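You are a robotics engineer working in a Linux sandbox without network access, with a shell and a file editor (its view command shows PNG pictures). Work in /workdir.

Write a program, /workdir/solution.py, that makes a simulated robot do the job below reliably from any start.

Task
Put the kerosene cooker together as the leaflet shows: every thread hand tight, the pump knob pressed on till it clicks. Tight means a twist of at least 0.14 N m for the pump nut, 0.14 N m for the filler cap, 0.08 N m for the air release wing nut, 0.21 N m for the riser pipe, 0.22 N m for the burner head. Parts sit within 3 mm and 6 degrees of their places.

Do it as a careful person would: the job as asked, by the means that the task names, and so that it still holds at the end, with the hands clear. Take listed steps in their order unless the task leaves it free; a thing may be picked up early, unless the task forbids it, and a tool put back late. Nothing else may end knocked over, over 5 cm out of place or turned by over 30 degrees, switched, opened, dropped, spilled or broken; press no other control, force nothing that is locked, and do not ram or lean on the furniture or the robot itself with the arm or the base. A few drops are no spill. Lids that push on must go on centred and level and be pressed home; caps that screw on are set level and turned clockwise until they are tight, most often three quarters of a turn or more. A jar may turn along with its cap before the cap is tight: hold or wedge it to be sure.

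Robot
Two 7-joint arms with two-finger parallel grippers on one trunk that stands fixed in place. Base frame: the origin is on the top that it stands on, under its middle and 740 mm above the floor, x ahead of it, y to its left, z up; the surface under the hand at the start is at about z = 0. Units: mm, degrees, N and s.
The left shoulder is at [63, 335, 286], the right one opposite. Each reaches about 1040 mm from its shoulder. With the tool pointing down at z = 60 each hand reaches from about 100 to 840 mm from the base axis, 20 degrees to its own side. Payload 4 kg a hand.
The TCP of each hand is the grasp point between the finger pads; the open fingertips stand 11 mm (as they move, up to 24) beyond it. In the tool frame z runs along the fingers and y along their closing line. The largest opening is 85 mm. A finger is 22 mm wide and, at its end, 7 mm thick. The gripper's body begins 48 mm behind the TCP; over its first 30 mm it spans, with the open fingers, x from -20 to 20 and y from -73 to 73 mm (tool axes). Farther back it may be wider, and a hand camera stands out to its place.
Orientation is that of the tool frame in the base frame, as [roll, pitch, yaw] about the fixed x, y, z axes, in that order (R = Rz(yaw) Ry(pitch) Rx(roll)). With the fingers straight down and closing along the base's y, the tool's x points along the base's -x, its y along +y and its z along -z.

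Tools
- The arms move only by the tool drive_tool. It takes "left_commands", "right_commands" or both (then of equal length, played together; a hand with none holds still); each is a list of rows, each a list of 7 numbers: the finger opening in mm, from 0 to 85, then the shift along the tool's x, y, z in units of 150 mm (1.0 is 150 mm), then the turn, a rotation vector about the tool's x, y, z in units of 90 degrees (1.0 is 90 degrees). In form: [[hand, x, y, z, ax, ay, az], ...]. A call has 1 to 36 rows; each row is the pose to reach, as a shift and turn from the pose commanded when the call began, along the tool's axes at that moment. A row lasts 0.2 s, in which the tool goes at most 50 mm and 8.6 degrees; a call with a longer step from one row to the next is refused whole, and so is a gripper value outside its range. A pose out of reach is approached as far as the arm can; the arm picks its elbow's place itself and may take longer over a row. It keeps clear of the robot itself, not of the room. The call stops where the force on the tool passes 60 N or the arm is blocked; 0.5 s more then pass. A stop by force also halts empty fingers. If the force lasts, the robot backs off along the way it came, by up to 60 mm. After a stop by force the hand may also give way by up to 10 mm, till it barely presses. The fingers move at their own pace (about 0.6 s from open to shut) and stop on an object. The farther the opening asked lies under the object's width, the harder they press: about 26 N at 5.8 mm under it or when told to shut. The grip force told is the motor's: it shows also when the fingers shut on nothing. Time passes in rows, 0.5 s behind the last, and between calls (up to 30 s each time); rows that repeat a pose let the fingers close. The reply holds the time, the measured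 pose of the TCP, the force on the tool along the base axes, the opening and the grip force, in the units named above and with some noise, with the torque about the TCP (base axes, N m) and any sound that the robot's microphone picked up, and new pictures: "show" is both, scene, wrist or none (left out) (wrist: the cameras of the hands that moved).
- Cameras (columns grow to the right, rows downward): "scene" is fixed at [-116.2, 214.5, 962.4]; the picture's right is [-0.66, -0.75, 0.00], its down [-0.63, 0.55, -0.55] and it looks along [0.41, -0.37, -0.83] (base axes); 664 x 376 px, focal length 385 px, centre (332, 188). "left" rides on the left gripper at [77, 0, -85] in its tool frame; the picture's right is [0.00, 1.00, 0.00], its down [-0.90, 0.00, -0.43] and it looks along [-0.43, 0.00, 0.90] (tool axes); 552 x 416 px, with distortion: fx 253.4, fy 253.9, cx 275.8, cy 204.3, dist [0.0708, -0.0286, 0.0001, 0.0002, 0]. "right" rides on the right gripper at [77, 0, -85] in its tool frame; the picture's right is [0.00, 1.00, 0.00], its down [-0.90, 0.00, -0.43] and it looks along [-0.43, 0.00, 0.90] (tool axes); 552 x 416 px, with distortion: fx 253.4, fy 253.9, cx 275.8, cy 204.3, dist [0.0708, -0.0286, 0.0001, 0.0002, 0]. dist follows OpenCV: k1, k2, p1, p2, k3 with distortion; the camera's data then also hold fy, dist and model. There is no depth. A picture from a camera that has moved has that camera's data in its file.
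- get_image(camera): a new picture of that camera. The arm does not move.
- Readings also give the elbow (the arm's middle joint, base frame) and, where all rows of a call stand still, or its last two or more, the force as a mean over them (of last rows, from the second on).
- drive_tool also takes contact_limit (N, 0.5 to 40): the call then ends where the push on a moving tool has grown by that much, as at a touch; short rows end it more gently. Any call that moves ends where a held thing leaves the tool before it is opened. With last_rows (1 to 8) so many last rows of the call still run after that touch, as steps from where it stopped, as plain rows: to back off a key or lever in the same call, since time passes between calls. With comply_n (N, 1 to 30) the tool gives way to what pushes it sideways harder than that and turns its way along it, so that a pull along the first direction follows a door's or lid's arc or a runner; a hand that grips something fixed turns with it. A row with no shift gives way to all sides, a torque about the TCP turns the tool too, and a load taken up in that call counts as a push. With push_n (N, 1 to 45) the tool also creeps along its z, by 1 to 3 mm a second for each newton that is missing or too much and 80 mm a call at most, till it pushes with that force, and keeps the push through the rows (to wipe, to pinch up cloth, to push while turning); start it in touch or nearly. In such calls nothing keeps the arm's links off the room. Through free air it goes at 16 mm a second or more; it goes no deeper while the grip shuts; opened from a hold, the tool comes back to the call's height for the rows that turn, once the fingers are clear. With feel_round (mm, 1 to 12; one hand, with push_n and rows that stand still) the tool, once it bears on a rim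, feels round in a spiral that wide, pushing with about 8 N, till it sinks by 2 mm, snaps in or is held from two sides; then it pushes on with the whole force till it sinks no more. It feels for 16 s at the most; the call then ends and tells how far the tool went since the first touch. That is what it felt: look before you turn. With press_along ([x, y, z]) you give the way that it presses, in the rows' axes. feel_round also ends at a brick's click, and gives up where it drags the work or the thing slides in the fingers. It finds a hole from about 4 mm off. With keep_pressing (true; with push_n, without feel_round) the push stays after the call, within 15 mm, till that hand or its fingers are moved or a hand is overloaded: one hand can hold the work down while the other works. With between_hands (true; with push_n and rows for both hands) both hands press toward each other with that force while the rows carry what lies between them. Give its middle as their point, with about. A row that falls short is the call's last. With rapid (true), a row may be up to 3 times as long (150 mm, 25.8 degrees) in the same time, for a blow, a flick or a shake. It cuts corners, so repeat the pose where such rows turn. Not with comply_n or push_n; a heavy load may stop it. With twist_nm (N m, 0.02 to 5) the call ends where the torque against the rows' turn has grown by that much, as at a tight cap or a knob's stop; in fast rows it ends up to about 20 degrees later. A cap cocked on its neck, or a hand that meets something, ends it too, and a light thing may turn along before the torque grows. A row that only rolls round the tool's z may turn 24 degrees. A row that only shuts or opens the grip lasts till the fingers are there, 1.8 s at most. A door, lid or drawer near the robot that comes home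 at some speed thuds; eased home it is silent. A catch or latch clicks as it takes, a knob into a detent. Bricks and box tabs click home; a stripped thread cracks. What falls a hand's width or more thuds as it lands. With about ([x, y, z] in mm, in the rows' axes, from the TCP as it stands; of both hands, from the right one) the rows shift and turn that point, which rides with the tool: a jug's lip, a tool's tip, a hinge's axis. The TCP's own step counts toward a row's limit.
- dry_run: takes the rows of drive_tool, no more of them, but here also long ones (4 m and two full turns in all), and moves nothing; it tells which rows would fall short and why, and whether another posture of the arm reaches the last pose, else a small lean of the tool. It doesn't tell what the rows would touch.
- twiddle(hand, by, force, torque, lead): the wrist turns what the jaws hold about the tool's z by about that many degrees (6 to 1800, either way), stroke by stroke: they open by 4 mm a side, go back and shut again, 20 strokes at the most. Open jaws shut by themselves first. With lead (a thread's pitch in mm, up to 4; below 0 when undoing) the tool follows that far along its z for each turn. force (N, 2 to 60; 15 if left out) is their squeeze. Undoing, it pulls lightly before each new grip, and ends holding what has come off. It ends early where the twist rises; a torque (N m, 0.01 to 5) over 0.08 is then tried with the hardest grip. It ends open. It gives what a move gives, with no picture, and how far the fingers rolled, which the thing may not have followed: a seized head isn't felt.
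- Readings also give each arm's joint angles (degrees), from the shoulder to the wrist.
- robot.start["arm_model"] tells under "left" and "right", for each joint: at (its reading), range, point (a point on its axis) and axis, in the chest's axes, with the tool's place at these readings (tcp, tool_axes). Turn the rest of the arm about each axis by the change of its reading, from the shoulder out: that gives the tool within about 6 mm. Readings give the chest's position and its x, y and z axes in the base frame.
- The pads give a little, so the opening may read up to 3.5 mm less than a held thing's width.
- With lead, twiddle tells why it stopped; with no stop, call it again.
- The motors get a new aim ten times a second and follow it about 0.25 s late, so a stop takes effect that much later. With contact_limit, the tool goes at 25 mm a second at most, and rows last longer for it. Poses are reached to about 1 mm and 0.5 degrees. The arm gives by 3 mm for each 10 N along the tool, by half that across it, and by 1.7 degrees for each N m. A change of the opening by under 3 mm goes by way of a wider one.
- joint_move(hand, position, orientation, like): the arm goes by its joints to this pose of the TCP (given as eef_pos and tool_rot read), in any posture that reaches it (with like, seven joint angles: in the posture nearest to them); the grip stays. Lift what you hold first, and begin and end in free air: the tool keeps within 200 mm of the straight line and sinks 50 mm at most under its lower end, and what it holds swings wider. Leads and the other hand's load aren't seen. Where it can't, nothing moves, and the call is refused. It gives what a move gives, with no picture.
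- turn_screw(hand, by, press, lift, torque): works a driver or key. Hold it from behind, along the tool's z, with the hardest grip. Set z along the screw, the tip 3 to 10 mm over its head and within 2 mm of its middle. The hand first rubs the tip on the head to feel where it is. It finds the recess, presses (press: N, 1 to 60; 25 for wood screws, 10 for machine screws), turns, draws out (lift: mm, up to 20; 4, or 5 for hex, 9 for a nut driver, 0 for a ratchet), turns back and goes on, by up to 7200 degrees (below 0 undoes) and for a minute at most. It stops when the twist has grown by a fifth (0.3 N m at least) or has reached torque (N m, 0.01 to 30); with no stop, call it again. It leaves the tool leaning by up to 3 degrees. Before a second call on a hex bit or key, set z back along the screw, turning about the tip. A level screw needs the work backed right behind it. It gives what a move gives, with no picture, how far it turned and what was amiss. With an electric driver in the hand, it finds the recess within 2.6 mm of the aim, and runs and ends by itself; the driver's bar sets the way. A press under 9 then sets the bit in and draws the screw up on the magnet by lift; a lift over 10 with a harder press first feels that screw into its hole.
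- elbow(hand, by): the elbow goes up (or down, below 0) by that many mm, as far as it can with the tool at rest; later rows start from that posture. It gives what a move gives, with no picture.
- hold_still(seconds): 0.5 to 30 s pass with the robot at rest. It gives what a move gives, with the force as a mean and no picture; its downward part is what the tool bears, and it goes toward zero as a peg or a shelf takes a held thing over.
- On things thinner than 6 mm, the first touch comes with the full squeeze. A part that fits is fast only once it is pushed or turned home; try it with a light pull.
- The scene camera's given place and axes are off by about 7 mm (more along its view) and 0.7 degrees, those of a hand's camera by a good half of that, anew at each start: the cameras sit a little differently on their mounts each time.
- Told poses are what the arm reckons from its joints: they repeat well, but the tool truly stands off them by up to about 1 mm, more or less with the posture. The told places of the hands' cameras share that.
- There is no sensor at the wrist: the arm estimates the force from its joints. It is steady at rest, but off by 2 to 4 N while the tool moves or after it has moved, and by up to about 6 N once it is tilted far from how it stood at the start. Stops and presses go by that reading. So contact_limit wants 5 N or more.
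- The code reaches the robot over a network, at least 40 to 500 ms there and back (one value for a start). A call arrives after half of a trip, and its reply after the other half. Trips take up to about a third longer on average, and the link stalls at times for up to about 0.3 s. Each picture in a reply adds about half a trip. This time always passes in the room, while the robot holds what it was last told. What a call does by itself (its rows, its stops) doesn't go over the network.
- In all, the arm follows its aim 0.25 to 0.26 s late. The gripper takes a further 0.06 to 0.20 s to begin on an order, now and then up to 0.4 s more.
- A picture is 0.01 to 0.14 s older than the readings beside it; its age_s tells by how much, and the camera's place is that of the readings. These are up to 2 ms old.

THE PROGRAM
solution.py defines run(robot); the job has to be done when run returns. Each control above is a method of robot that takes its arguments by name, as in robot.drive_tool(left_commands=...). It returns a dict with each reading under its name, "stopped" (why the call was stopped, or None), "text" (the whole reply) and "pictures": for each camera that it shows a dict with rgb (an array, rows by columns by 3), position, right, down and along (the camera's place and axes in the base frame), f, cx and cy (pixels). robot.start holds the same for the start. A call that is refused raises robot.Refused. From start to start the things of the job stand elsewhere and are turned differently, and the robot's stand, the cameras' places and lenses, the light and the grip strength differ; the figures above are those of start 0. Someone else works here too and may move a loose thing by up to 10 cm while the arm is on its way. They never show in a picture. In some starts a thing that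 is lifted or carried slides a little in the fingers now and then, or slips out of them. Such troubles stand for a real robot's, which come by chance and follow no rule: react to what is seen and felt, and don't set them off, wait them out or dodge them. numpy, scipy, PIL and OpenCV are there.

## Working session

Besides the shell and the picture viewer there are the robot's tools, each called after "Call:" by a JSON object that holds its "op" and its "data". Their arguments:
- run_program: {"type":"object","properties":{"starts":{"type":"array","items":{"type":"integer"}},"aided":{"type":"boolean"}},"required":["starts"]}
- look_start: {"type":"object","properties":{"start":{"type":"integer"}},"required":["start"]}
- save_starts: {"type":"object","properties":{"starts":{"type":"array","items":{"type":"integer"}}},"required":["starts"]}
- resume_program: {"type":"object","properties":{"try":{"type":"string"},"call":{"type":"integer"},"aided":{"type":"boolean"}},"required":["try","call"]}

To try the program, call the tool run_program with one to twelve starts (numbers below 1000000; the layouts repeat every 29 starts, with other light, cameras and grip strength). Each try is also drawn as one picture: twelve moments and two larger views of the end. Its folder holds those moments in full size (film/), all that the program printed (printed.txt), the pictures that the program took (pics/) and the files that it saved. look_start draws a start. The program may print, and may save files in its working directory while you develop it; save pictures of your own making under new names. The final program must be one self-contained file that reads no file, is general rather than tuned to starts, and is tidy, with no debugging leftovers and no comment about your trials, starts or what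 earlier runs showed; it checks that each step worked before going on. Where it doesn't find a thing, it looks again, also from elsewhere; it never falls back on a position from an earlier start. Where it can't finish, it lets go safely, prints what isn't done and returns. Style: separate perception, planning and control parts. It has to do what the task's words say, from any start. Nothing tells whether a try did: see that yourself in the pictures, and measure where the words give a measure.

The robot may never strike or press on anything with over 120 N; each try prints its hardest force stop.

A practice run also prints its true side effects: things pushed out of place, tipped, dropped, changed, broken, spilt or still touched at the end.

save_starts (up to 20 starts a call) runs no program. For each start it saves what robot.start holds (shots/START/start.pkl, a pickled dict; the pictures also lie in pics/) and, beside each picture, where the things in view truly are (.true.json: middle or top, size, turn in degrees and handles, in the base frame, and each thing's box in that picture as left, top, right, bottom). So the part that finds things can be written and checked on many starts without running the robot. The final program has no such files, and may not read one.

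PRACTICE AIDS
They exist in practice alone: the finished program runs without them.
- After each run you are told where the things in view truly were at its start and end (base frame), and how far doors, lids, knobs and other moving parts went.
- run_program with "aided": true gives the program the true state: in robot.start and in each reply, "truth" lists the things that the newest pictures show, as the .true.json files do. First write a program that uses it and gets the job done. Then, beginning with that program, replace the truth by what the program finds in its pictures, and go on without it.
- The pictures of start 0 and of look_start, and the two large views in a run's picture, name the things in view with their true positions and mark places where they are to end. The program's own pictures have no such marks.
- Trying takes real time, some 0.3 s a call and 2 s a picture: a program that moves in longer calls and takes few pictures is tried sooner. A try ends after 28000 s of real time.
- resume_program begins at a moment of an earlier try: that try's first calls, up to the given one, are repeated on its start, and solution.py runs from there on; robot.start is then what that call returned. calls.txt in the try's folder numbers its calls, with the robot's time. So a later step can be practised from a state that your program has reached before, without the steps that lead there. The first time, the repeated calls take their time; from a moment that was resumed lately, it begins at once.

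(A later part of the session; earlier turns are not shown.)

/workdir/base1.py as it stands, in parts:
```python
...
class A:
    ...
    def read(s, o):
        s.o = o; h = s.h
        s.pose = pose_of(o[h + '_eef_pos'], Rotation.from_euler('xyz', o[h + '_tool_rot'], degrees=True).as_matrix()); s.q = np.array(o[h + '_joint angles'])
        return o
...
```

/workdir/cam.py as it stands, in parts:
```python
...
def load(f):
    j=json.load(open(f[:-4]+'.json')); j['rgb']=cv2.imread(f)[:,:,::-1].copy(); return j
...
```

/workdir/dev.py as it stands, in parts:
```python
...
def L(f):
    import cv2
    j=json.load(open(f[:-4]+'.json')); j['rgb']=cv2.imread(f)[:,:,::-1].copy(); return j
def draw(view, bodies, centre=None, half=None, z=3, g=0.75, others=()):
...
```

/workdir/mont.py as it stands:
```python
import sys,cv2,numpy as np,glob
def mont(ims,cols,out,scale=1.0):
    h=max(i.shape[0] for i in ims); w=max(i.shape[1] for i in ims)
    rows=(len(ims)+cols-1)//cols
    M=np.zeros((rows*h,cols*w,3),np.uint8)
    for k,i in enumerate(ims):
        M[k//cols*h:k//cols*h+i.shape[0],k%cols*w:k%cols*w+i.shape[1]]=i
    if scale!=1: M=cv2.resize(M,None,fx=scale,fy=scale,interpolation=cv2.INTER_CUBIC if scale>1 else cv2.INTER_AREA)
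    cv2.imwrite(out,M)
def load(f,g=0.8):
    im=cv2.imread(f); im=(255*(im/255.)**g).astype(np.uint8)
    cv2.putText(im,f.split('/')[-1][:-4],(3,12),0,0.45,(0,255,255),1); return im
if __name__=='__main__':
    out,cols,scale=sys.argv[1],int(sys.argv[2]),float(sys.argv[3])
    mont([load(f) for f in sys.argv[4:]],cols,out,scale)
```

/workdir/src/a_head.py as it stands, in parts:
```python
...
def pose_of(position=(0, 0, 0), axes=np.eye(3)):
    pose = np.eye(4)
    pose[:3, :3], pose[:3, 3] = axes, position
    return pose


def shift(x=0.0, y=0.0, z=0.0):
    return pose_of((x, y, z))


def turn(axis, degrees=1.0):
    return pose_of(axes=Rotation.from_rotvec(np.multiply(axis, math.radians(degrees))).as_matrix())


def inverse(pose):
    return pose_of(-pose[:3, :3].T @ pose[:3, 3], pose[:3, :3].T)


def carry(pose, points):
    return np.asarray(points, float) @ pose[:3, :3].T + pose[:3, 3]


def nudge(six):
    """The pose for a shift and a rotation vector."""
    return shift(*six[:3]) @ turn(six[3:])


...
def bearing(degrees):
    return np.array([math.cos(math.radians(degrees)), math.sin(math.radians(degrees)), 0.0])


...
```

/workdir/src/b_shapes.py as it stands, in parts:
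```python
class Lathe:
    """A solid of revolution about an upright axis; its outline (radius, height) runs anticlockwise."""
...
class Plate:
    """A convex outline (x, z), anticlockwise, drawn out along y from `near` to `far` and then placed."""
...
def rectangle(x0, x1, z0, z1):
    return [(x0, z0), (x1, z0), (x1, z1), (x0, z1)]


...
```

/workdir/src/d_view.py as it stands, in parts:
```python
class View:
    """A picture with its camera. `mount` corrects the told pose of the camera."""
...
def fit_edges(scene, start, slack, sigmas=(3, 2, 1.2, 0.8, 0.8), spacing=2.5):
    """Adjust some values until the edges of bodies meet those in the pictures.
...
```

Call:
{"op": "run_program", "data": {"starts": [4,9,12,14], "aided": true}}

```text
start 4: the program ran to its end; ended at 65 s after 22 calls; force stops 0; side effects: none; picture: runs/007_start4/film.png
truly, at the start (base frame, mm): cooker tank middle [404.0, 20.0, 57.0], turned 166.0 degrees; fibre washer middle [219.0, -237.0, 18.0], turned -90.0 degrees; priming dish middle [308.0, -156.0, 7.0], turned 43.0 degrees; inner burner cap middle [370.0, -392.0, 19.0], turned 36.0 degrees; outer burner cap middle [343.0, -538.0, 15.0], turned 162.0 degrees; cooker leg middle [195.0, 326.0, 106.0], turned -89.0 degrees; cooker leg middle [196.0, 274.0, 106.0], turned -89.0 degrees; cooker leg middle [197.0, 222.0, 106.0], turned -89.0 degrees; cooker leg middle [198.0, 170.0, 106.0], turned -89.0 degrees; pan support middle [385.0, 268.0, 11.0], turned -93.0 degrees; pump nut middle [141.0, -528.0, 8.0], turned 131.0 degrees; pump knob middle [393.0, -511.0, 13.0], turned -37.0 degrees; air release wing nut middle [233.0, -107.0, 14.0], turned 25.0 degrees; riser pipe middle [416.0, -139.0,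 32.0], turned 147.0 degrees; burner head middle [354.0, -310.0, 34.0], turned 40.0 degrees; cooker leaflet middle [695.0, 40.0, 133.0], turned -82.0 degrees
truly, at the end (base frame, mm): cooker tank middle [404.0, 20.0, 57.0], turned 166.0 degrees; fibre washer middle [219.0, -237.0, 18.0], turned -90.0 degrees; priming dish middle [308.0, -156.0, 7.0], turned 43.0 degrees; inner burner cap middle [370.0, -392.0, 19.0], turned 36.0 degrees; outer burner cap middle [343.0, -538.0, 15.0], turned 162.0 degrees; pan support middle [385.0, 268.0, 11.0], turned -93.0 degrees; pump nut middle [141.0, -528.0, 8.0], turned 131.0 degrees; pump knob middle [393.0, -511.0, 13.0], turned -37.0 degrees; filler cap middle [175.0, 44.0, 9.0], turned 124.0 degrees; air release wing nut middle [233.0, -107.0, 14.0], turned 25.0 degrees; riser pipe middle [416.0, -139.0, 32.0], turned 147.0 degrees; burner head middle [354.0, -310.0, 34.0], turned 40.0 degrees; cup lid middle [332.0, 429.0, 10.0], turned -90.0 degrees; cup lid middle [419.0, 429.0, 10.0], turned -90.0 degrees; parts board middle [330.0, -325.0, 8.0], turned -90.0 degrees; rod holder middle [197.0, 222.0, 20.0], turned -89.0 degrees
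 -85]  
roll 29.6 l [403.9, 19.8, 165.4] err [ 0.2  0.1 -0.4] [-0.2  0.2  0.1] w 45.1 0.1 F [1.7, 0.6, -0.2] [-0.17, 0.13, 0.06] [  1  63 -90  94  63  88  -7]  
still 30.4 l [404.0, 19.7, 165.4] err [ 0.3  0.  -0.4] [-0.2  0.1 -0.2] w 45.1 0.0 F [2.2, 0.3, -0.3] [-0.16, 0.11, 0.07] [  1  63 -89  94  63  88  -8]  
roll 32.5 l [404.0, 20.0, 164.9] err [0.  0.  0.1] [ 0.1  0.2 -0. ] w 12.4 0.1 F [0.6, 2.2, 1.0] [-0.39, -0.01, -0.01] [   3   74 -103   94   72  101   77]  
still 33.3 l [404.2, 20.1, 165.2] err [-0.2  0.1 -0.2] [ 0.   0.2 -0.2] w 12.4 0.0 F [0.8, 2.1, 0.0] [-0.39, 0.02, -0.07] [   3   74 -103   94   72  101   76]  
up 35.3 l [404.7, 19.7, 299.6] err [-0.7 -0.3  0.4] [-0. -0. -0.] w 85.3 0.1 F [0.8, 0.7, 1.2] [-0.22, 0.16, 0.01] [  3  54 -96  79  55 102  90]  
park 40.5 l [346.0, 494.7, 329.8] err [0.2 0.3 0.2] [-0.1  0.3 -0.3] w 85.3 0.0 F [-0.1, 1.3, -0.5] [-0.24, -0.21, -0.03] [-34   3  -4  99   0  77   0]  
over 48.1 r [403.7, 20.2, 300.0] err [0.3 0.2 0. ] [ 0.2 -0.  -0.1] w 85.3 0.1 F [0.4, 0.3, 0.7] [-0.06, 0.06, -0.24] [ 45  26  -1  74   0  80 135]  
low 49.5 r [403.5, 19.9, 165.1] err [ 0.5 -0.1 -0.1] [ 0.2  0.1 -0. ] w 85.3 0.1 F [1.5, -0.3, 0.5] [0.15, 0.14, -0.15] [ 45  32  -1  90   1  58 135]  
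roll 51.2 r [403.7, 20.5, 165.6] err [ 0.5 -0.3 -0.6] [-0.1  0.1  0.3] w 85.3 0.0 F [1.4, -0.5, 0.8] [0.25, 0.23, 0.07] [ 83  47  69  92 -45  73  83]  
still 52.0 r [403.9, 19.9, 165.4] err [-0.1 -0.1 -0.4] [ 0.   0.1 -0. ] w 85.3 0.3 F [1.3, -0.5, 0.6] [0.19, 0.22, -0.03] [ 83  47  68  92 -45  73  84]  
roll 54.1 r [403.7, 20.3, 164.6] err [-0.3 -0.3  0.4] [-0.   0.1  0.3] w 45.1 0.0 F [0.7, -0.3, 0.9] [0.08, 0.04, 0.11] [ 87  59  87  92 -59  87   3]  
still 55.0 r [403.9, 20.2, 164.7] err [-0.1 -0.2  0.3] [ 0.   0.1 -0. ] w 45.1 0.0 F [0.2, -0.2, 0.7] [0.12, -0.04, 0.14] [ 87  59  87  92 -59  87   3]  
roll 57.3 r [404.3, 19.8, 164.9] err [ 0.2 -0.3  0.1] [-0.2  0.1  0.4] w 11.9 0.0 F [0.9, -1.1, 2.9] [0.35, 0.15, -0.18] [ 86  69 100  91 -68  99 -81]  
still 58.0 r [404.2, 20.0, 165.1] err [ 0.  -0.2 -0.1] [-0.3  0.1  0.2] w 11.9 0.1 F [0.2, -1.0, 2.6] [0.3, -0.03, -0.21] [ 86  69 100  91 -68  99 -81]  
up 59.3 r [404.0, 20.1, 300.3] err [-0.1 -0.  -0.3] [ 0.  -0.1  0.2] w 85.3 0.0 F [0.7, 0.6, -0.4] [0.17, 0.27, -0.17] [ 86  50  95  76 -52 102 -93]  
park 65.1 r [345.5, -495.4, 330.1] err [-0.   0.4 -0.1] [ 0.  0. -0.] w 85.3 0.1 F [0.1, -0.2, 1.6] [0.13, 0.02, 0.05] [-24   3   6  99   0  78   1]  
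real 61.13346815109253 1798028524.9689794

start 9: the program ran to its end; ended at 74 s after 22 calls; force stops 0; side effects: none; picture: runs/007_start9/film.png
truly, at the start (base frame, mm): cooker tank middle [414.0, -119.0, 57.0], turned -87.0 degrees; pump plunger middle [137.0, 14.0, 46.0], turned -80.0 degrees; fibre washer middle [219.0, -337.0, 18.0], turned -90.0 degrees; inner burner cap middle [543.0, -597.0, 11.0], turned 136.0 degrees; outer burner cap middle [579.0, -313.0, 15.0], turned 176.0 degrees; cooker leg middle [100.0, 219.0, 106.0], turned -80.0 degrees; cooker leg middle [109.0, 168.0, 106.0], turned -80.0 degrees; cooker leg middle [118.0, 117.0, 106.0], turned -80.0 degrees; cooker leg middle [128.0, 65.0, 106.0], turned -80.0 degrees; pan support middle [344.0, 164.0, 11.0], turned 98.0 degrees; pump nut middle [272.0, -204.0, 8.0], turned 141.0 degrees; pump knob middle [380.0, -609.0, 13.0], turned -164.0 degrees; filler cap middle [170.0, -273.0, 9.0], turned -178.0 degrees; air release wing nut middle [226.0, -191.0, 14.0], turned -92.0 degrees; riser pipe middle [361.0, -537.0, 40.0], turned 24.0 degrees; burner head middle [504.0, -311.0, 20.0], turned -86.0 degrees
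truly, at the end (base frame, mm): cooker tank middle [414.0, -119.0, 57.0], turned -87.0 degrees; pump plunger middle [137.0, 14.0, 46.0], turned -80.0 degrees; fibre washer middle [219.0, -337.0, 18.0], turned -90.0 degrees; inner burner cap middle [543.0, -597.0, 11.0], turned 136.0 degrees; outer burner cap middle [579.0, -313.0, 15.0], turned 176.0 degrees; cooker leg middle [100.0, 219.0, 106.0], turned -80.0 degrees; cooker leg middle [109.0, 168.0, 106.0], turned -80.0 degrees; cooker leg middle [118.0, 117.0, 106.0], turned -80.0 degrees; cooker leg middle [128.0, 65.0, 106.0], turned -80.0 degrees; pan support middle [344.0, 164.0, 11.0], turned 98.0 degrees; pump nut middle [272.0, -204.0, 8.0], turned 141.0 degrees; pump knob middle [380.0, -609.0, 13.0], turned -164.0 degrees; filler cap middle [170.0, -273.0, 9.0], turned -178.0 degrees; air release wing nut middle [226.0, -191.0, 14.0], turned -92.0 degrees; riser pipe middle [361.0, -537.0, 40.0], turned 24.0 degrees; burner head middle [504.0, -311.0, 20.0], turned -86.0 degrees
 32.1 l [413.8, -118.9, 164.7] err [-0.1  0.2  0.3] [0.1 0.1 0.1] w 45.2 0.1 F [0.4, 2.1, -1.1] [-0.58, -0.03, 0.0] [ 22  66 -82  70  65  91   7]  
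still 33.3 l [413.9, -119.0, 164.9] err [0.  0.1 0.1] [ 0.1  0.1 -0.1] w 45.2 0.1 F [0.2, 0.9, -1.6] [-0.4, -0.09, -0.06] [ 22  66 -81  70  64  91   6]  
roll 35.9 l [413.8, -118.7, 164.3] err [0.2 0.3 0.7] [0.3 0.1 0.1] w 12.3 0.1 F [0.7, 1.5, -0.9] [-0.39, -0.07, 0.07] [ 22  72 -93  70  74  98  94]  
still 37.1 l [413.9, -118.6, 164.6] err [0.1 0.4 0.4] [ 0.2  0.1 -0.1] w 12.3 0.0 F [0.7, 1.5, -2.7] [-0.34, -0.06, -0.03] [ 22  72 -93  70  74  98  93]  
up 38.9 l [413.4, -119.3, 300.6] err [ 0.6 -0.4 -0.6] [ 0.1 -0.1  0.3] w 85.1 0.0 F [1.3, 0.2, 0.9] [-0.2, 0.08, 0.03] [ 27  57 -85  52  60 106 105]  
park 45.3 l [345.3, 495.2, 330.1] err [-0.3 -0.5 -0.1] [0.1 0.  0.1] w 85.1 0.0 F [1.3, 2.1, 0.0] [-0.28, -0.14, 0.0] [-34   3  -4  99   0  78   0]  
over 53.2 r [414.3, -118.5, 300.4] err [-0.2  0.6 -0.4] [ 0.1 -0.2  0.1] w 85.1 0.0 F [2.4, -0.6, 0.3] [0.29, 0.29, -0.18] [ 30  15  -1  90   1  75 134]  
low 55.0 r [414.0, -119.5, 164.9] err [-0.1 -0.5  0.1] [ 0.1 -0.2  0.2] w 85.1 0.0 F [0.7, 1.5, -0.3] [-0.05, 0.18, -0.11] [ 30  23   0 106   0  51 135]  
roll 57.2 r [413.6, -118.3, 164.9] err [ 0.6 -0.6  0.1] [-0.   0.1  0.2] w 85.1 0.0 F [1.6, -0.1, 1.6] [0.22, 0.26, -0.11] [ 76  38  70 107 -40  64  85]  
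still 58.4 r [413.6, -118.8, 164.7] err [ 0.1 -0.4  0.3] [ 0.1  0.1 -0.1] w 85.1 0.0 F [3.3, 0.5, 0.2] [0.09, 0.4, -0.06] [ 75  38  70 107 -40  64  85]  
roll 60.9 r [414.3, -119.0, 165.3] err [ 0.3 -0.1 -0.3] [-0.1  0.2  0.1] w 45.2 0.1 F [1.2, 2.1, 0.0] [-0.08, 0.18, -0.13] [ 80  61  99 107 -60  89  15]  
still 62.0 r [414.3, -119.1, 165.2] err [ 0.3  0.  -0.2] [-0.1  0.1 -0.1] w 45.2 0.0 F [0.7, 1.7, -0.5] [-0.08, -0.02, -0.16] [ 80  61  99 107 -60  89  15]  
roll 64.7 r [413.8, -118.7, 164.9] err [-0.2  0.3  0.1] [-0.1 -0.   0.2] w 12.0 0.1 F [1.3, 0.4, 0.1] [-0.01, 0.29, -0.2] [ 76  74 112 107 -67 105 -68]  
still 65.8 r [413.8, -118.5, 165.1] err [-0.4  0.3 -0.1] [-0.2 -0.   0. ] w 12.0 0.1 F [2.3, 0.7, 0.2] [0.02, 0.44, -0.15] [ 76  74 112 107 -67 105 -68]  
up 67.7 r [414.0, -119.2, 300.3] err [ 0.2 -0.  -0.3] [-0.1 -0.   0.1] w 84.7 0.0 F [2.6, 1.3, -0.2] [-0.16, 0.44, -0.28] [ 81  49 106  92 -48 101 -83]  
park 73.7 r [345.5, -494.9, 330.0] err [-0.3 -0.   0. ] [-0.1 -0.   0.1] w 84.7 0.1 F [1.7, 2.1, 1.2] [-0.11, 0.27, -0.27] [-26   3   4  99   0  78   0]  
real 62.46898579597473 1798028523.6924605

start 12: the program ran to its end; ended at 64 s after 22 calls; force stops 0; side effects: none; picture: runs/007_start12/film.png
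truly, at the start (base frame, mm): cooker tank middle [354.0, -50.0, 57.0], turned -109.0 degrees; pump plunger middle [199.0, 119.0, 46.0], turned -99.0 degrees; fibre washer middle [219.0, -237.0, 18.0], turned -90.0 degrees; priming dish middle [497.0, -234.0, 11.0], turned 59.0 degrees; inner burner cap middle [457.0, -385.0, 19.0], turned -51.0 degrees; outer burner cap middle [284.0, -249.0, 23.0], turned -19.0 degrees; cooker leg middle [232.0, 324.0, 106.0], turned -99.0 degrees; cooker leg middle [224.0, 273.0, 106.0], turned -99.0 degrees; cooker leg middle [216.0, 222.0, 106.0], turned -99.0 degrees; cooker leg middle [207.0, 170.0, 106.0], turned -99.0 degrees; pan support middle [418.0, 212.0, 11.0], turned 92.0 degrees; pump nut middle [264.0, -317.0, 16.0], turned -16.0 degrees; pump knob middle [160.0, -125.0, 13.0], turned 152.0 degrees; filler cap middle [366.0, -386.0, 17.0], turned -109.0 degrees; air release wing nut middle [368.0, -431.0, 22.0], turned 179.0 degrees; riser pipe middle [610.0, -281.0, 32.0], turned -32.0 degrees
truly, at the end (base frame, mm): cooker tank middle [354.0, -50.0, 57.0], turned -109.0 degrees; pump plunger middle [199.0, 119.0, 46.0], turned -99.0 degrees; fibre washer middle [219.0, -237.0, 18.0], turned -90.0 degrees; priming dish middle [497.0, -234.0, 11.0], turned 59.0 degrees; inner burner cap middle [457.0, -385.0, 19.0], turned -51.0 degrees; outer burner cap middle [284.0, -249.0, 23.0], turned -19.0 degrees; cooker leg middle [232.0, 324.0, 106.0], turned -99.0 degrees; cooker leg middle [224.0, 273.0, 106.0], turned -99.0 degrees; cooker leg middle [216.0, 222.0, 106.0], turned -99.0 degrees; cooker leg middle [207.0, 170.0, 106.0], turned -99.0 degrees; pan support middle [418.0, 212.0, 11.0], turned 92.0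 degrees; pump nut middle [264.0, -317.0, 16.0], turned -16.0 degrees; pump knob middle [160.0, -125.0, 13.0], turned 152.0 degrees; filler cap middle [366.0, -386.0, 17.0], turned -109.0 degrees; air release wing nut middle [368.0, -431.0, 22.0], turned 179.0 degrees; riser pipe middle [610.0, -281.0, 32.0], turned -32.0 degrees
-49.8, 165.3] err [-0.2  0.1 -0.3] [-0.1 -0.   0.1] w 45.2 0.0 F [1.0, 0.0, 0.8] [0.03, 0.34, 0.38] [ 13  62 -86  90  62  86  -4]  
still 29.9 l [353.9, -49.8, 165.2] err [-0.2  0.1 -0.2] [-0.1 -0.1 -0.1] w 45.2 0.0 F [0.9, 0.1, 0.7] [0.02, 0.36, 0.38] [ 13  62 -86  90  62  86  -4]  
roll 32.1 l [353.6, -49.8, 165.3] err [ 0.4  0.1 -0.3] [0.2 0.2 0. ] w 12.5 0.0 F [0.6, -0.6, 0.8] [0.07, 0.33, 0.26] [  14   72 -100   90   72   99   80]  
still 32.8 l [354.1, -49.8, 164.9] err [-0.1  0.2  0.1] [ 0.1  0.2 -0.3] w 12.5 0.1 F [0.2, -0.5, 1.1] [0.02, 0.25, 0.25] [ 14  72 -99  90  72  99  80]  
up 34.1 l [353.8, -50.2, 300.7] err [ 0.2 -0.2 -0.7] [ 0.1 -0.3  0.2] w 85.1 0.1 F [-0.4, -1.6, 0.6] [0.11, 0.03, 0.17] [ 15  54 -94  76  55 102  92]  
park 39.4 l [346.1, 495.3, 330.2] err [ 0.3 -0.2 -0.2] [-0.   0.2  0.2] w 85.1 0.1 F [1.1, -1.5, -0.7] [0.04, 0.0, 0.34] [-34   3  -4  99   0  78   0]  
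over 46.9 r [353.8, -49.7, 300.3] err [ 0.2  0.3 -0.3] [-0.  -0.1 -0.2] w 85.1 0.1 F [0.0, -0.2, -1.0] [-0.12, -0.19, 0.08] [ 40  14  -4  91   1  74 134]  
low 48.3 r [354.0, -50.2, 165.1] err [-0.  -0.2 -0.1] [-0.  -0.1 -0.2] w 85.1 0.0 F [-0.7, -0.2, -0.9] [-0.05, 0.02, 0.0] [ 41  23  -3 107   2  51 134]  
roll 50.2 r [353.6, -49.3, 165.0] err [ 0.7 -0.4  0. ] [-0.2  0.1  0.1] w 85.1 0.0 F [-0.2, -0.8, -1.0] [-0.12, -0.1, -0.06] [ 88  36  68 108 -38  62  83]  
still 51.0 r [353.8, -49.8, 165.1] err [ 0.2 -0.2 -0.1] [-0.1  0.1 -0.1] w 85.1 0.1 F [0.3, -1.3, -0.9] [-0.01, 0.07, 0.02] [ 88  36  68 108 -38  62  84]  
roll 53.0 r [354.6, -50.2, 165.4] err [ 0.6  0.2 -0.4] [-0.2  0.3  0.3] w 45.2 0.0 F [-0.3, 0.0, -1.7] [-0.12, 0.0, 0.12] [ 94  57  96 108 -57  84  13]  
still 53.7 r [354.5, -50.2, 165.4] err [ 0.5  0.2 -0.4] [-0.1  0.1  0. ] w 45.2 0.0 F [-0.9, -0.3, -1.3] [-0.05, -0.01, 0.08] [ 94  57  95 108 -57  84  13]  
roll 55.8 r [354.1, -50.1, 164.6] err [ 0.1 -0.1  0.4] [-0.1 -0.   0.1] w 12.2 0.0 F [-0.1, 0.6, -1.6] [-0.22, 0.05, 0.03] [ 91  71 109 108 -65 101 -68]  
still 56.6 r [354.1, -50.1, 164.6] err [ 0.1 -0.1  0.4] [-0.2  0.  -0.1] w 12.2 0.1 F [-0.6, 0.3, -1.5] [-0.2, -0.12, -0.03] [ 91  71 109 108 -65 101 -68]  
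up 57.9 r [354.2, -50.6, 300.8] err [ 0.6 -0.2 -0.8] [ 0.  -0.2  0. ] w 85.1 0.1 F [0.0, 0.1, -1.2] [-0.07, 0.0, -0.07] [ 95  49 107  93 -48 101 -82]  
park 64.1 r [345.8, -495.0, 330.3] err [-0.1  0.  -0.3] [ 0.  -0.2  0.2] w 85.1 0.2 F [-1.3, -0.8, -1.0] [0.16, -0.12, -0.09] [-28   3   2  99   0  78   0]  
real 58.432992458343506 1798028524.431468

start 14: the program ran to its end; ended at 69 s after 22 calls; force stops 0; side effects: none; picture: runs/007_start14/film.png
truly, at the start (base frame, mm): cooker tank middle [390.0, -60.0, 57.0], turned 66.0 degrees; pump plunger middle [202.0, 78.0, 46.0], turned -83.0 degrees; fibre washer middle [219.0, -287.0, 18.0], turned -90.0 degrees; priming dish middle [395.0, -262.0, 15.0], turned -166.0 degrees; inner burner cap middle [236.0, -191.0, 11.0], turned 133.0 degrees; outer burner cap middle [522.0, -475.0, 15.0], turned 24.0 degrees; cooker leg middle [178.0, 285.0, 106.0], turned -83.0 degrees; cooker leg middle [184.0, 233.0, 106.0], turned -83.0 degrees; cooker leg middle [190.0, 181.0, 106.0], turned -83.0 degrees; cooker leg middle [196.0, 130.0, 106.0], turned -83.0 degrees; pan support middle [408.0, 204.0, 11.0], turned 12.0 degrees; pump nut middle [150.0, -67.0, 8.0], turned 18.0 degrees; pump knob middle [413.0, -582.0, 13.0], turned 50.0 degrees; filler cap middle [210.0, -32.0, 9.0], turned 163.0 degrees; air release wing nut middle [325.0, -422.0, 22.0], turned 87.0 degrees; riser pipe middle [64.0, -214.0, 32.0], turned 47.0 degrees
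truly, at the end (base frame, mm): cooker tank middle [390.0, -60.0, 57.0], turned 66.0 degrees; pump plunger middle [202.0, 78.0, 46.0], turned -83.0 degrees; fibre washer middle [219.0, -287.0, 18.0], turned -90.0 degrees; priming dish middle [395.0, -262.0, 15.0], turned -166.0 degrees; inner burner cap middle [236.0, -191.0, 11.0], turned 133.0 degrees; outer burner cap middle [522.0, -475.0, 15.0], turned 24.0 degrees; cooker leg middle [178.0, 285.0, 106.0], turned -83.0 degrees; cooker leg middle [184.0, 233.0, 106.0], turned -83.0 degrees; cooker leg middle [190.0, 181.0, 106.0], turned -83.0 degrees; cooker leg middle [196.0, 130.0, 106.0], turned -83.0 degrees; pan support middle [408.0, 204.0, 11.0], turned 12.0 degrees; pump nut middle [150.0, -67.0, 8.0], turned 18.0 degrees; pump knob middle [413.0, -582.0, 13.0], turned 50.0 degrees; filler cap middle [210.0, -32.0, 9.0], turned 163.0 degrees; air release wing nut middle [325.0, -422.0, 22.0], turned 87.0 degrees; riser pipe middle [64.0, -214.0, 32.0], turned 47.0 degrees
9  76 -83]  
roll 30.3 l [389.9, -59.5, 165.1] err [-0.5  0.1 -0.1] [-0.   0.1  0.3] w 45.1 0.1 F [0.4, 0.1, 0.5] [0.14, -0.13, -0.09] [ 14  64 -86  84  64  89  -1]  
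still 31.2 l [389.6, -59.7, 165.2] err [-0.3  0.4 -0.2] [-0.   0.1  0.1] w 45.1 0.1 F [0.7, -0.4, 0.2] [0.21, -0.03, -0.11] [ 14  64 -86  84  64  89  -2]  
roll 33.6 l [389.6, -59.8, 164.7] err [0.4 0.2 0.3] [0.2 0.  0.3] w 12.4 0.1 F [-0.2, 0.4, -0.1] [-0.03, -0.1, -0.07] [ 14  73 -99  84  74 100  84]  
still 34.5 l [390.0, -60.1, 164.8] err [-0.  -0.1  0.2] [0.2 0.  0.1] w 12.4 0.1 F [-0.2, 0.5, -0.1] [0.0, -0.1, -0.07] [ 14  73 -99  84  74 100  84]  
up 36.8 l [389.9, -60.3, 299.6] err [ 0.1 -0.3  0.4] [ 0.1 -0.1  0. ] w 85.3 0.1 F [0.2, -0.5, 0.5] [0.13, -0.15, 0.0] [ 16  54 -90  69  56 102  96]  
park 42.5 l [346.0, 495.4, 329.4] err [ 0.3 -0.2  0.6] [-0.2  0.  -0.1] w 85.3 0.0 F [0.8, -1.1, 0.2] [0.31, 0.02, 0.05] [-35   3  -5  99   0  78   0]  
over 50.1 r [390.1, -59.9, 299.6] err [-0.1  0.1  0.4] [0.1 0.1 0.3] w 85.3 0.0 F [-0.3, -0.9, -0.6] [0.21, -0.24, 0.02] [ 37  17  -3  88   1  76 134]  
low 51.6 r [390.2, -60.2, 164.6] err [-0.2 -0.2  0.4] [ 0.   0.1 -0.2] w 85.3 0.0 F [1.0, 0.3, -1.4] [-0.03, 0.05, 0.0] [ 37  25  -3 103   1  52 134]  
roll 53.7 r [390.1, -59.6, 165.2] err [ 0.4  0.1 -0.2] [0.1 0.2 0.2] w 85.3 0.1 F [-0.5, 0.1, 0.2] [0.12, 0.01, 0.02] [ 82  39  68 104 -40  65  84]  
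still 54.6 r [390.2, -60.0, 165.1] err [ 0.   0.2 -0.1] [ 0.1  0.2 -0. ] w 85.3 0.1 F [0.7, 0.5, 0.9] [-0.13, 0.14, 0.08] [ 82  38  68 104 -40  65  84]  
roll 56.8 r [389.9, -59.7, 164.7] err [-0.1 -0.3  0.3] [0.1 0.1 0.3] w 45.1 0.0 F [0.1, -0.6, -0.2] [0.14, -0.11, 0.1] [ 87  60  97 105 -60  88  13]  
still 57.7 r [389.9, -59.6, 164.7] err [-0.1 -0.4  0.3] [0.1 0.1 0.1] w 45.1 0.1 F [-0.4, -0.6, 0.5] [0.07, -0.14, 0.04] [ 87  60  97 105 -60  88  13]  
roll 60.0 r [389.6, -59.9, 165.2] err [-0.1  0.4 -0.2] [-0.   0.1  0.3] w 11.9 0.0 F [0.0, -0.6, 0.0] [0.1, -0.04, -0.02] [ 84  73 110 104 -68 104 -70]  
still 61.0 r [389.3, -59.7, 165.2] err [-0.2  0.7 -0.2] [-0.1  0.  -0. ] w 11.9 0.1 F [-0.3, -0.1, -0.5] [0.01, -0.06, 0.0] [ 84  73 110 104 -68 104 -70]  
up 62.4 r [389.4, -60.1, 299.8] err [0.2 0.6 0.2] [-0.1 -0.2  0.2] w 84.8 0.0 F [-0.3, -0.2, -1.7] [0.11, -0.27, -0.06] [ 88  49 103  90 -48 100 -86]  
park 68.5 r [346.2, -494.9, 329.8] err [ 0.4 -0.2  0.2] [0.1 0.2 0.2] w 84.8 0.0 F [-0.3, -0.9, -0.7] [0.1, -0.05, -0.07] [-25   3   6  99   0  78   0]  
real 64.02718949317932 1798028524.9506977
```

```bash
cd /workdir; tail -qn1 runs/*/printed.txt | tail -4
```

```text
real 58.432992458343506 1798028524.431468
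real 64.02718949317932 1798028524.9506977
real 61.13346815109253 1798028524.9689794
real 62.46898579597473 1798028523.6924605
```

```bash
cd /workdir && cat > t3.py <<'E'
exec(open('t1.py').read().split("if __name__")[0])
np.set_printoptions(precision=2,suppress=True,linewidth=150)
D={'sr': 97, 'so': 9.5, 'sm': 7.62, 'si': 6.0, 'sz': 75, 'pr': 54.0, 'pz': 113, 'po': 10.53, 'pi': 7.6, 'pso': 14.38, 'psz': 103, 'fr': 54, 'fz': 95, 'fo': 11.6, 'fi': 8.77, 'fso': 15.62, 'fsz': 85, 'bo': 13.02, 'bz': 85.4, 'to': 4.03, 'tz': 93.7, 'ar': 56.0, 'ao': 7.52, 'az': 85.14, 'ato': 3.01, 'atz': 92.39, 'R': 85, 'Rz': 55}
def tank(d):
    s=[Lathe([(0,8),(70,10),(80,14),(84,20),(d['R'],28),(d['R'],d['Rz']-5),(d['R']-1.5,d['Rz']+2),(d['R']-6,d['Rz']+8),(70,68),(50,73),(25,76),(0,77)])]
    for k in range(4):
        s.append(Lathe([(0,0),(d['so'],0),(d['so'],d['sz']),(d['sm'],d['sz']),(d['si'],d['sz']-2),(d['si'],20),(0,20)],d['sr']*bearing(45+90*k)[:2]))
    s.append(Lathe([(0,50),(d['pso'],50),(d['pso'],d['psz']),(d['po'],d['psz']),(d['po'],d['pz']),(d['pi'],d['pz']),(d['pi'],52),(0,52)],(d['pr'],0)))
    s.append(Lathe([(0,50),(d['fso'],50),(d['fso'],d['fsz']),(d['fo'],d['fsz']),(d['fo'],d['fz']),(d['fi'],d['fz']),(d['fi'],52),(0,52)],(-d['fr'],0)))
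    s.append(Lathe([(0,50),(d['bo'],50),(d['bo'],d['bz']),(d['to'],d['bz']),(d['to'],d['tz']),(0,d['tz'])]))
    s.append(Lathe([(0,50),(d['ao'],50),(d['ao'],d['az']),(d['ato'],d['az']),(d['ato'],d['atz']),(0,d['atz'])],(0,-d['ar'])))
    return s
if __name__=='__main__':
  S=tank(D); T=lambda v: shift(v[0],v[1])@turn(Z,v[2]); out={}
  for st,c in {4:(404,20,166),9:(414,-119,-87),12:(354,-50,-109),14:(390,-60,66)}.items():
    for h in ['left','right']:
        fs=sorted(glob.glob(f'runs/007_start{st}/pics/*{h}.png'))[1:]
        V=[View(L(f)) for f in fs]
        f=fit_edges(lambda v:[(w,nudge(v[3:]),S,T(v),()) for w in V],[*c,0,0,0,0,0,0],[1,1,1,4,4,4,.4,.4,.4],(10,8,6,5,4,3,2,1.5,1,.8,.8))
        print(st,h,f.values,round(f.support,2),f.spread[3:])
        m=nudge(f.values[3:]); out[st,h]=(fs,f.values)
        for w in V:
            g=fit_edges(lambda v:[(w,m,S,shift(*v[:3])@turn(Z,v[3]),())],[*f.values[:2],0,f.values[2]],[2]*4,(1.5,1,.8))
            print('    ',(g.values-[*f.values[:2],0,f.values[2]]),round(g.support,2),end='')
        print()
  pickle.dump(out,open('tmp/cal7.pkl','wb'))
E
python3 t3.py; python3 mont.py tmp/a.png 3 1.2 $(ls runs/007_start9/pics/*right.png | tail -3) $(ls runs/007_start12/pics/*left.png | tail -3)
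```

```text
4 left [404.65  20.18 166.1   -3.66  -0.85  -6.54  -0.32  -0.03   0.07] 0.57 [0.55 0.19 0.08 0.05 0.17 0.33]
     [-0.16  0.27  0.17 -0.04] 0.62     [-0.2  -0.38 -0.14 -0.01] 0.61     [ 0.06  0.08 -0.23  0.01] 0.57     [ 0.04 -0.05  0.35  0.02] 0.56
4 right [404.05  18.2  166.09  -3.31  -0.02   4.25  -0.43  -0.3   -0.02] 0.56 [0.51 0.19 0.08 0.06 0.17 0.33]
     [-0.29 -0.06 -0.12  0.08] 0.59     [ 0.02 -0.16 -0.08  0.03] 0.6     [ 0.13 -0.05  0.01  0.02] 0.59     [ 0.02  0.5   0.11 -0.01] 0.57
9 left [ 413.16 -118.89  -86.71   -1.13    1.08   -3.46    0.01   -0.12    0.01] 0.52 [0.54 0.19 0.09 0.06 0.17 0.33]
     [ 0.01 -0.25 -0.26 -0.08] 0.53     [ 0.   -0.02  0.14 -0.02] 0.54     [ 0.1  -0.02  0.24 -0.01] 0.5     [-0.1   0.06 -0.12  0.02] 0.54
9 right [ 414.07 -118.25  -86.88    7.15   -0.55    1.92    0.      0.07   -0.08] 0.54 [0.52 0.19 0.08 0.05 0.17 0.33]
     [-0.01 -0.03  0.12  0.03] 0.57     [ 0.07 -0.09 -0.22 -0.02] 0.57     [ 0.02  0.11 -0.   -0.02] 0.55     [-0.07 -0.05  0.21 -0.  ] 0.49
12 left [ 352.87  -50.44 -109.49    2.13   -0.31  -12.95   -0.11    0.04   -0.12] 0.57 [0.56 0.2  0.09 0.06 0.17 0.33]
     [-0.05 -0.01 -0.05 -0.05] 0.56     [ 0.18 -0.02  0.11  0.03] 0.57     [-0.09  0.08  0.05  0.03] 0.57     [ 0.06 -0.09 -0.24  0.  ] 0.58
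12 right [ 355.43  -49.18 -109.31   -1.41    1.36   -8.33   -0.59    0.48    0.16] 0.6 [0.54 0.18 0.08 0.05 0.17 0.33]
     [ 0.18  0.12 -0.21 -0.04] 0.6     [-0.08 -0.04 -0.02 -0.02] 0.63     [0.03 0.03 0.12 0.02] 0.61     [ 0.02 -0.09  0.04  0.01] 0.58
14 left [389.76 -61.12  65.87  -3.62   1.6   -4.53  -0.31   0.42   0.22] 0.57 [0.53 0.19 0.08 0.05 0.17 0.33]
     [-0.04 -0.15  0.08  0.02] 0.58     [ 0.1   0.11 -0.08 -0.02] 0.62     [ 0.04 -0.07  0.05  0.01] 0.56     [-0.05  0.12 -0.01 -0.  ] 0.54
14 right [387.97 -59.98  66.03  -1.99  -0.79   7.89   0.06   0.    -0.01] 0.57 [0.5  0.16 0.07 0.05 0.16 0.33]
     [ 0.16 -0.07  0.06  0.02] 0.58     [-0.03  0.11  0.06 -0.01] 0.61     [-0.06  0.05 -0.15 -0.02] 0.6     [-0.15 -0.03 -0.35  0.01] 0.52
```

View /workdir/tmp/a.png

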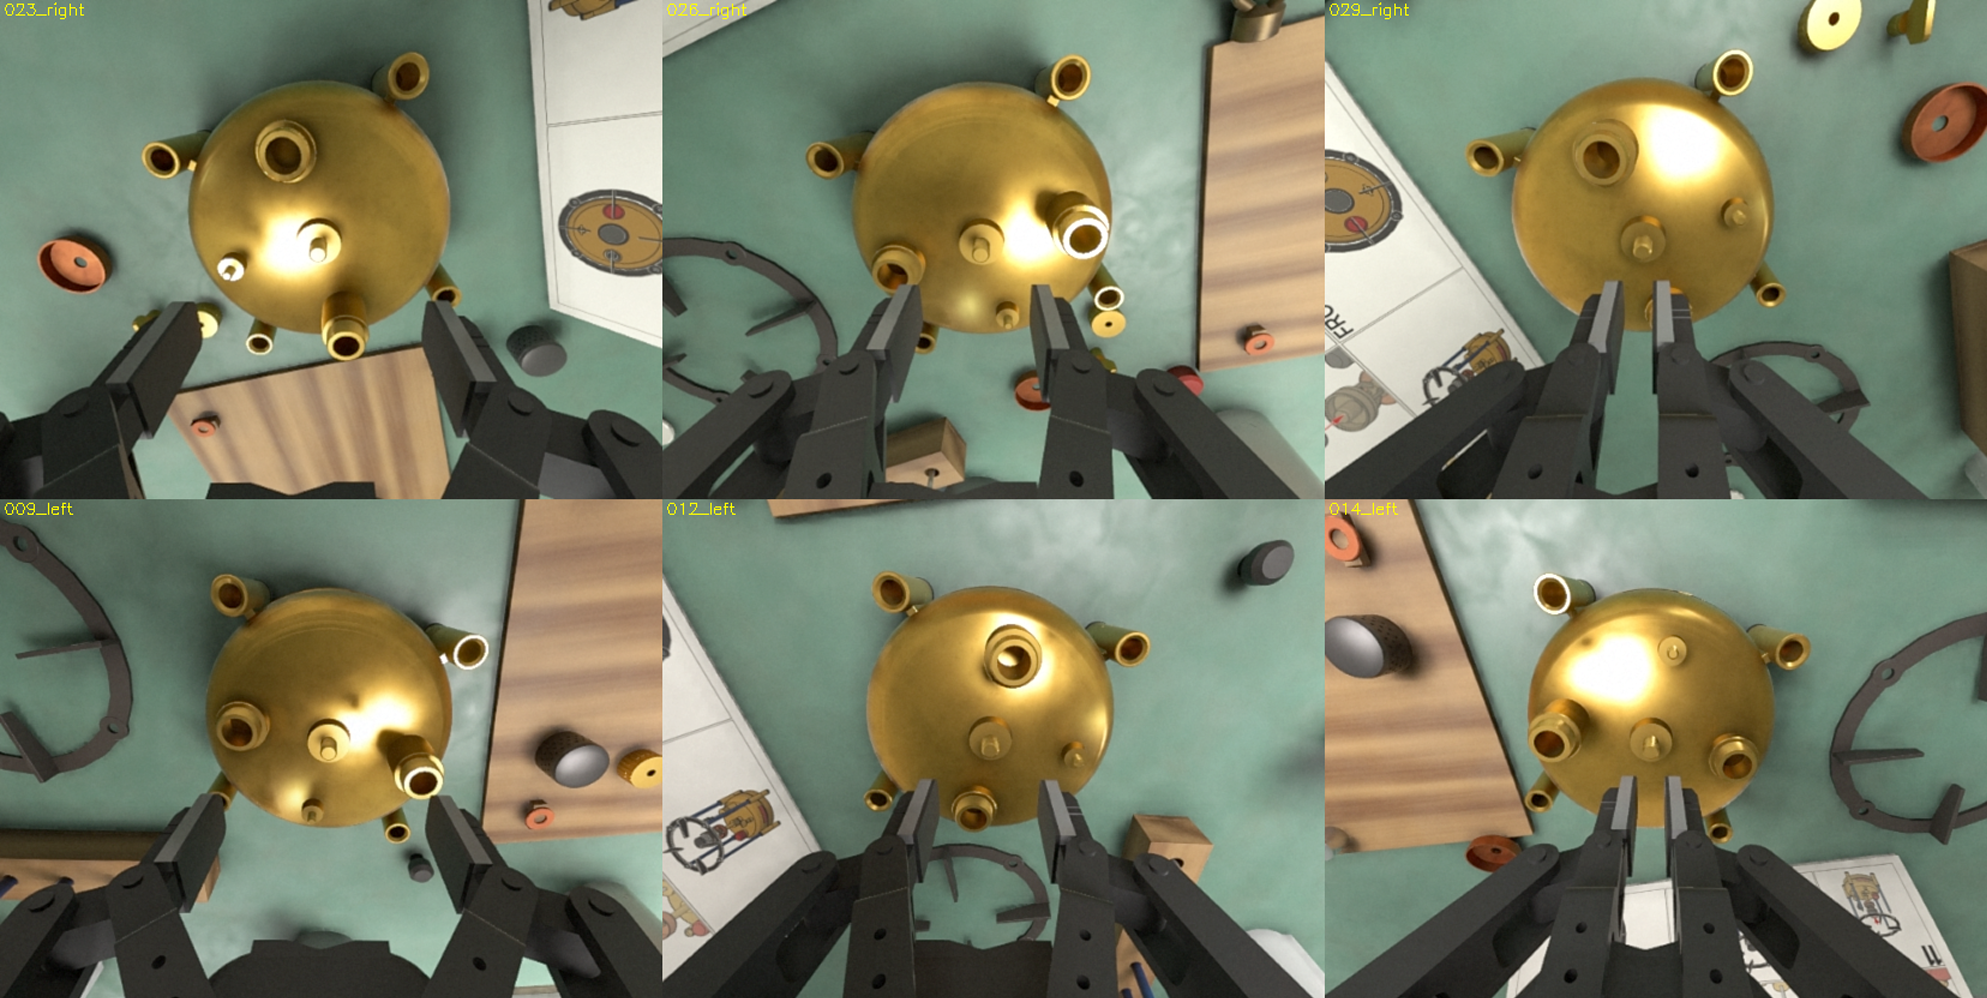

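```bash
cd /workdir && cat > t4.py <<'E'
exec(open('t3.py').read().split("if __name__")[0])
cal=pickle.load(open('tmp/cal7.pkl','rb'))
CAM=pose_of((77,0,-85),Rotation.from_matrix(np.array([[0,1,0],[-0.9025,0,-0.4307],[-0.4307,0,0.9025]]).T).as_matrix())
import re
items=[]
for (st,h),(fs,v) in cal.items():
    lines=[l for l in open(f'runs/007_start{st}/printed.txt') if re.match(rf'(low|still) \S+ {h[0]} ',l)]
    for f,l in zip(fs,lines):
        w=View(L(f),nudge(v[3:])); wd=float(re.search(r' w (\S+)',l).group(1))
        items.append((w,w.told@inverse(CAM),wd,st,h))
def pads(d,w):
    e=d['e']-d['L']*(1-math.sqrt(1-((w/2-d['o'])/d['L'])**2))
    a,b=w/2+d['y0'],w/2+d['y1']
    return [Plate(rectangle(-d['hx'],d['hx'],e-d['len'],e),a,b),Plate(rectangle(-d['hx'],d['hx'],e-d['len'],e),-b,-a)]
D=dict(e=24.3,L=57.15,o=5,y0=0,y1=7,hx=11,len=37.5)
if __name__=='__main__':
    ims=[draw(w,[(pads(D,wd),T)],carry(T,(0,wd/2+5,5)),55,4,0.5) for w,T,wd,_,_ in items[12:20]]
    mont(ims,4,'tmp/a.png')
E
python3 t4.py
```

```text
Traceback (most recent call last):
  File "/workdir/t4.py", line 1, in <module>
    exec(open('t3.py').read().split("if __name__")[0])
    ~~~~^^^^^^^^^^^^^^^^^^^^^^^^^^^^^^^^^^^^^^^^^^^^^^
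  File "<string>", line 1
    exec(open('t1.py').read().split("
                                    ^
SyntaxError: unterminated string literal (detected at line 1)
```

View /workdir/tmp/a.png

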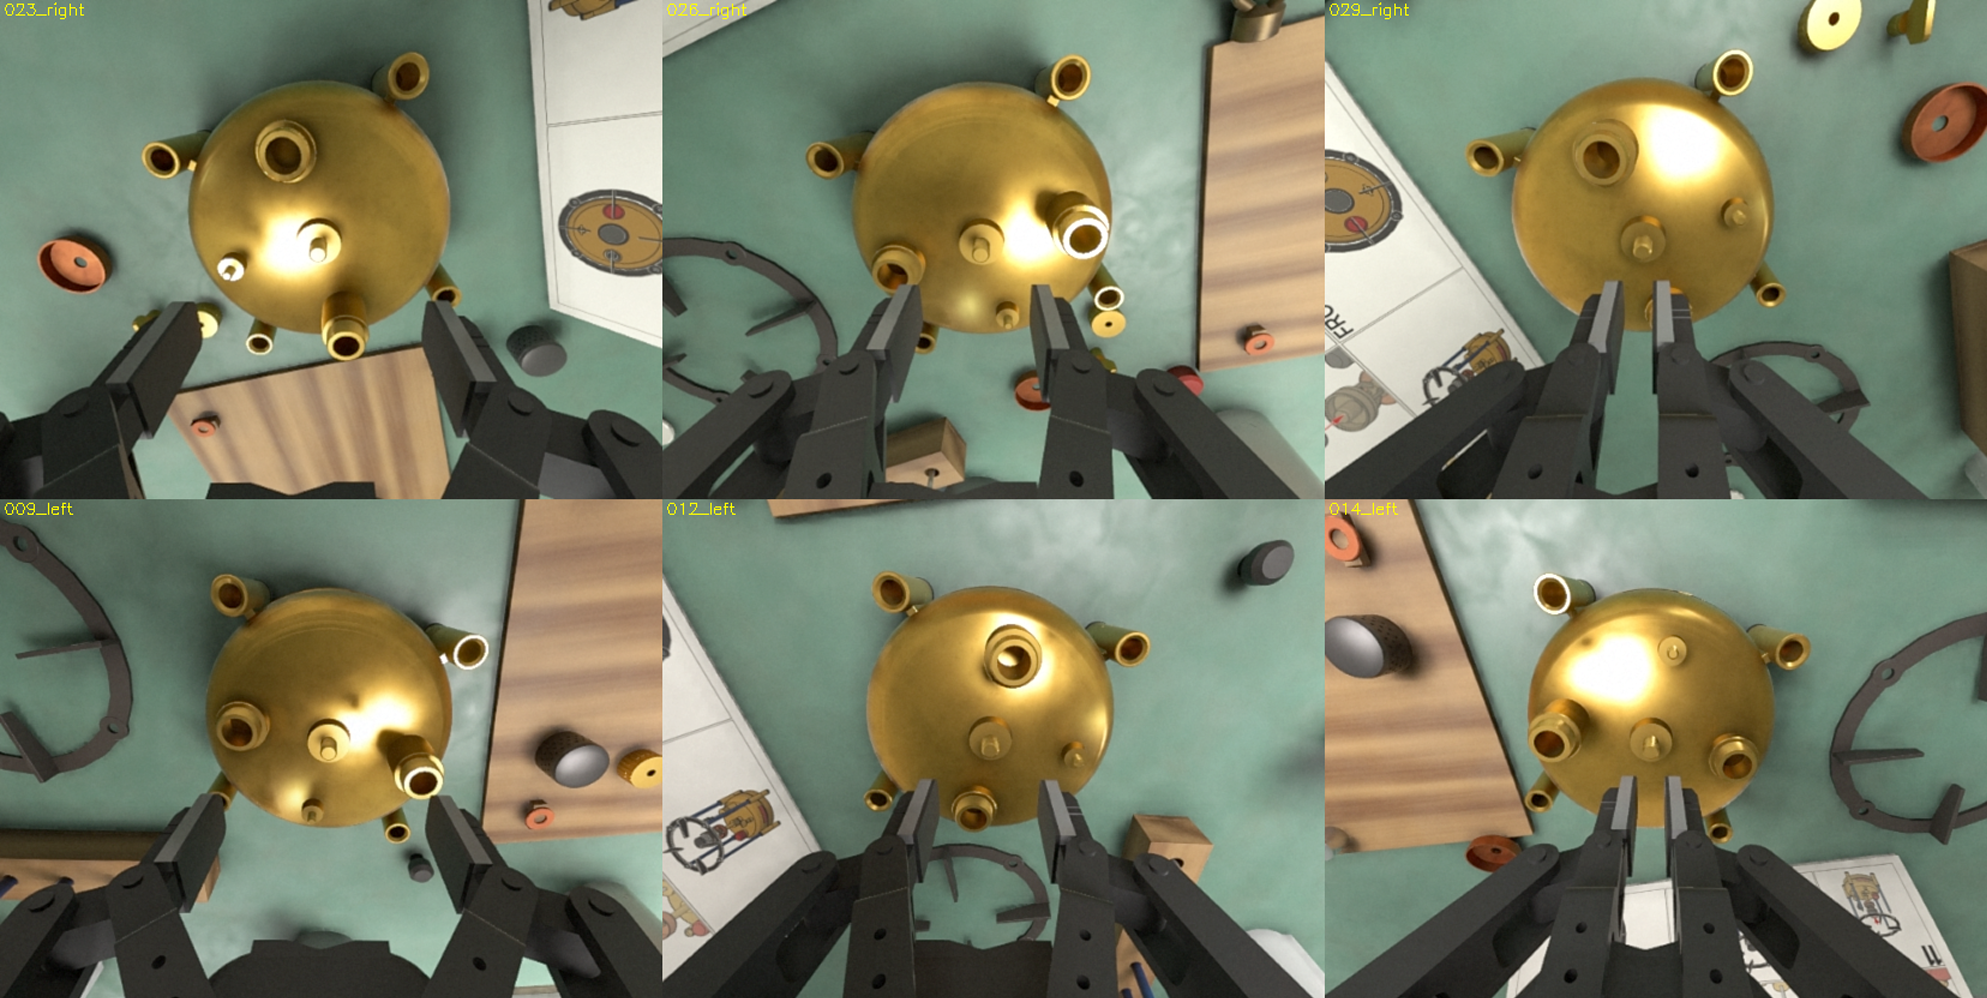

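```bash
cd /workdir && rm tmp/a.png; sed -n '2,/^    return s/p' t3.py > tankdims.py && cat > pre.py <<'E'
for _f in ['src/a_head.py','src/b_shapes.py','src/d_view.py','dev.py','tankdims.py']: exec(open(_f).read())
E
sed -i "1s/.*/exec(open('pre.py').read())/" t4.py && python3 t4.py
```

```text
(no output)
```

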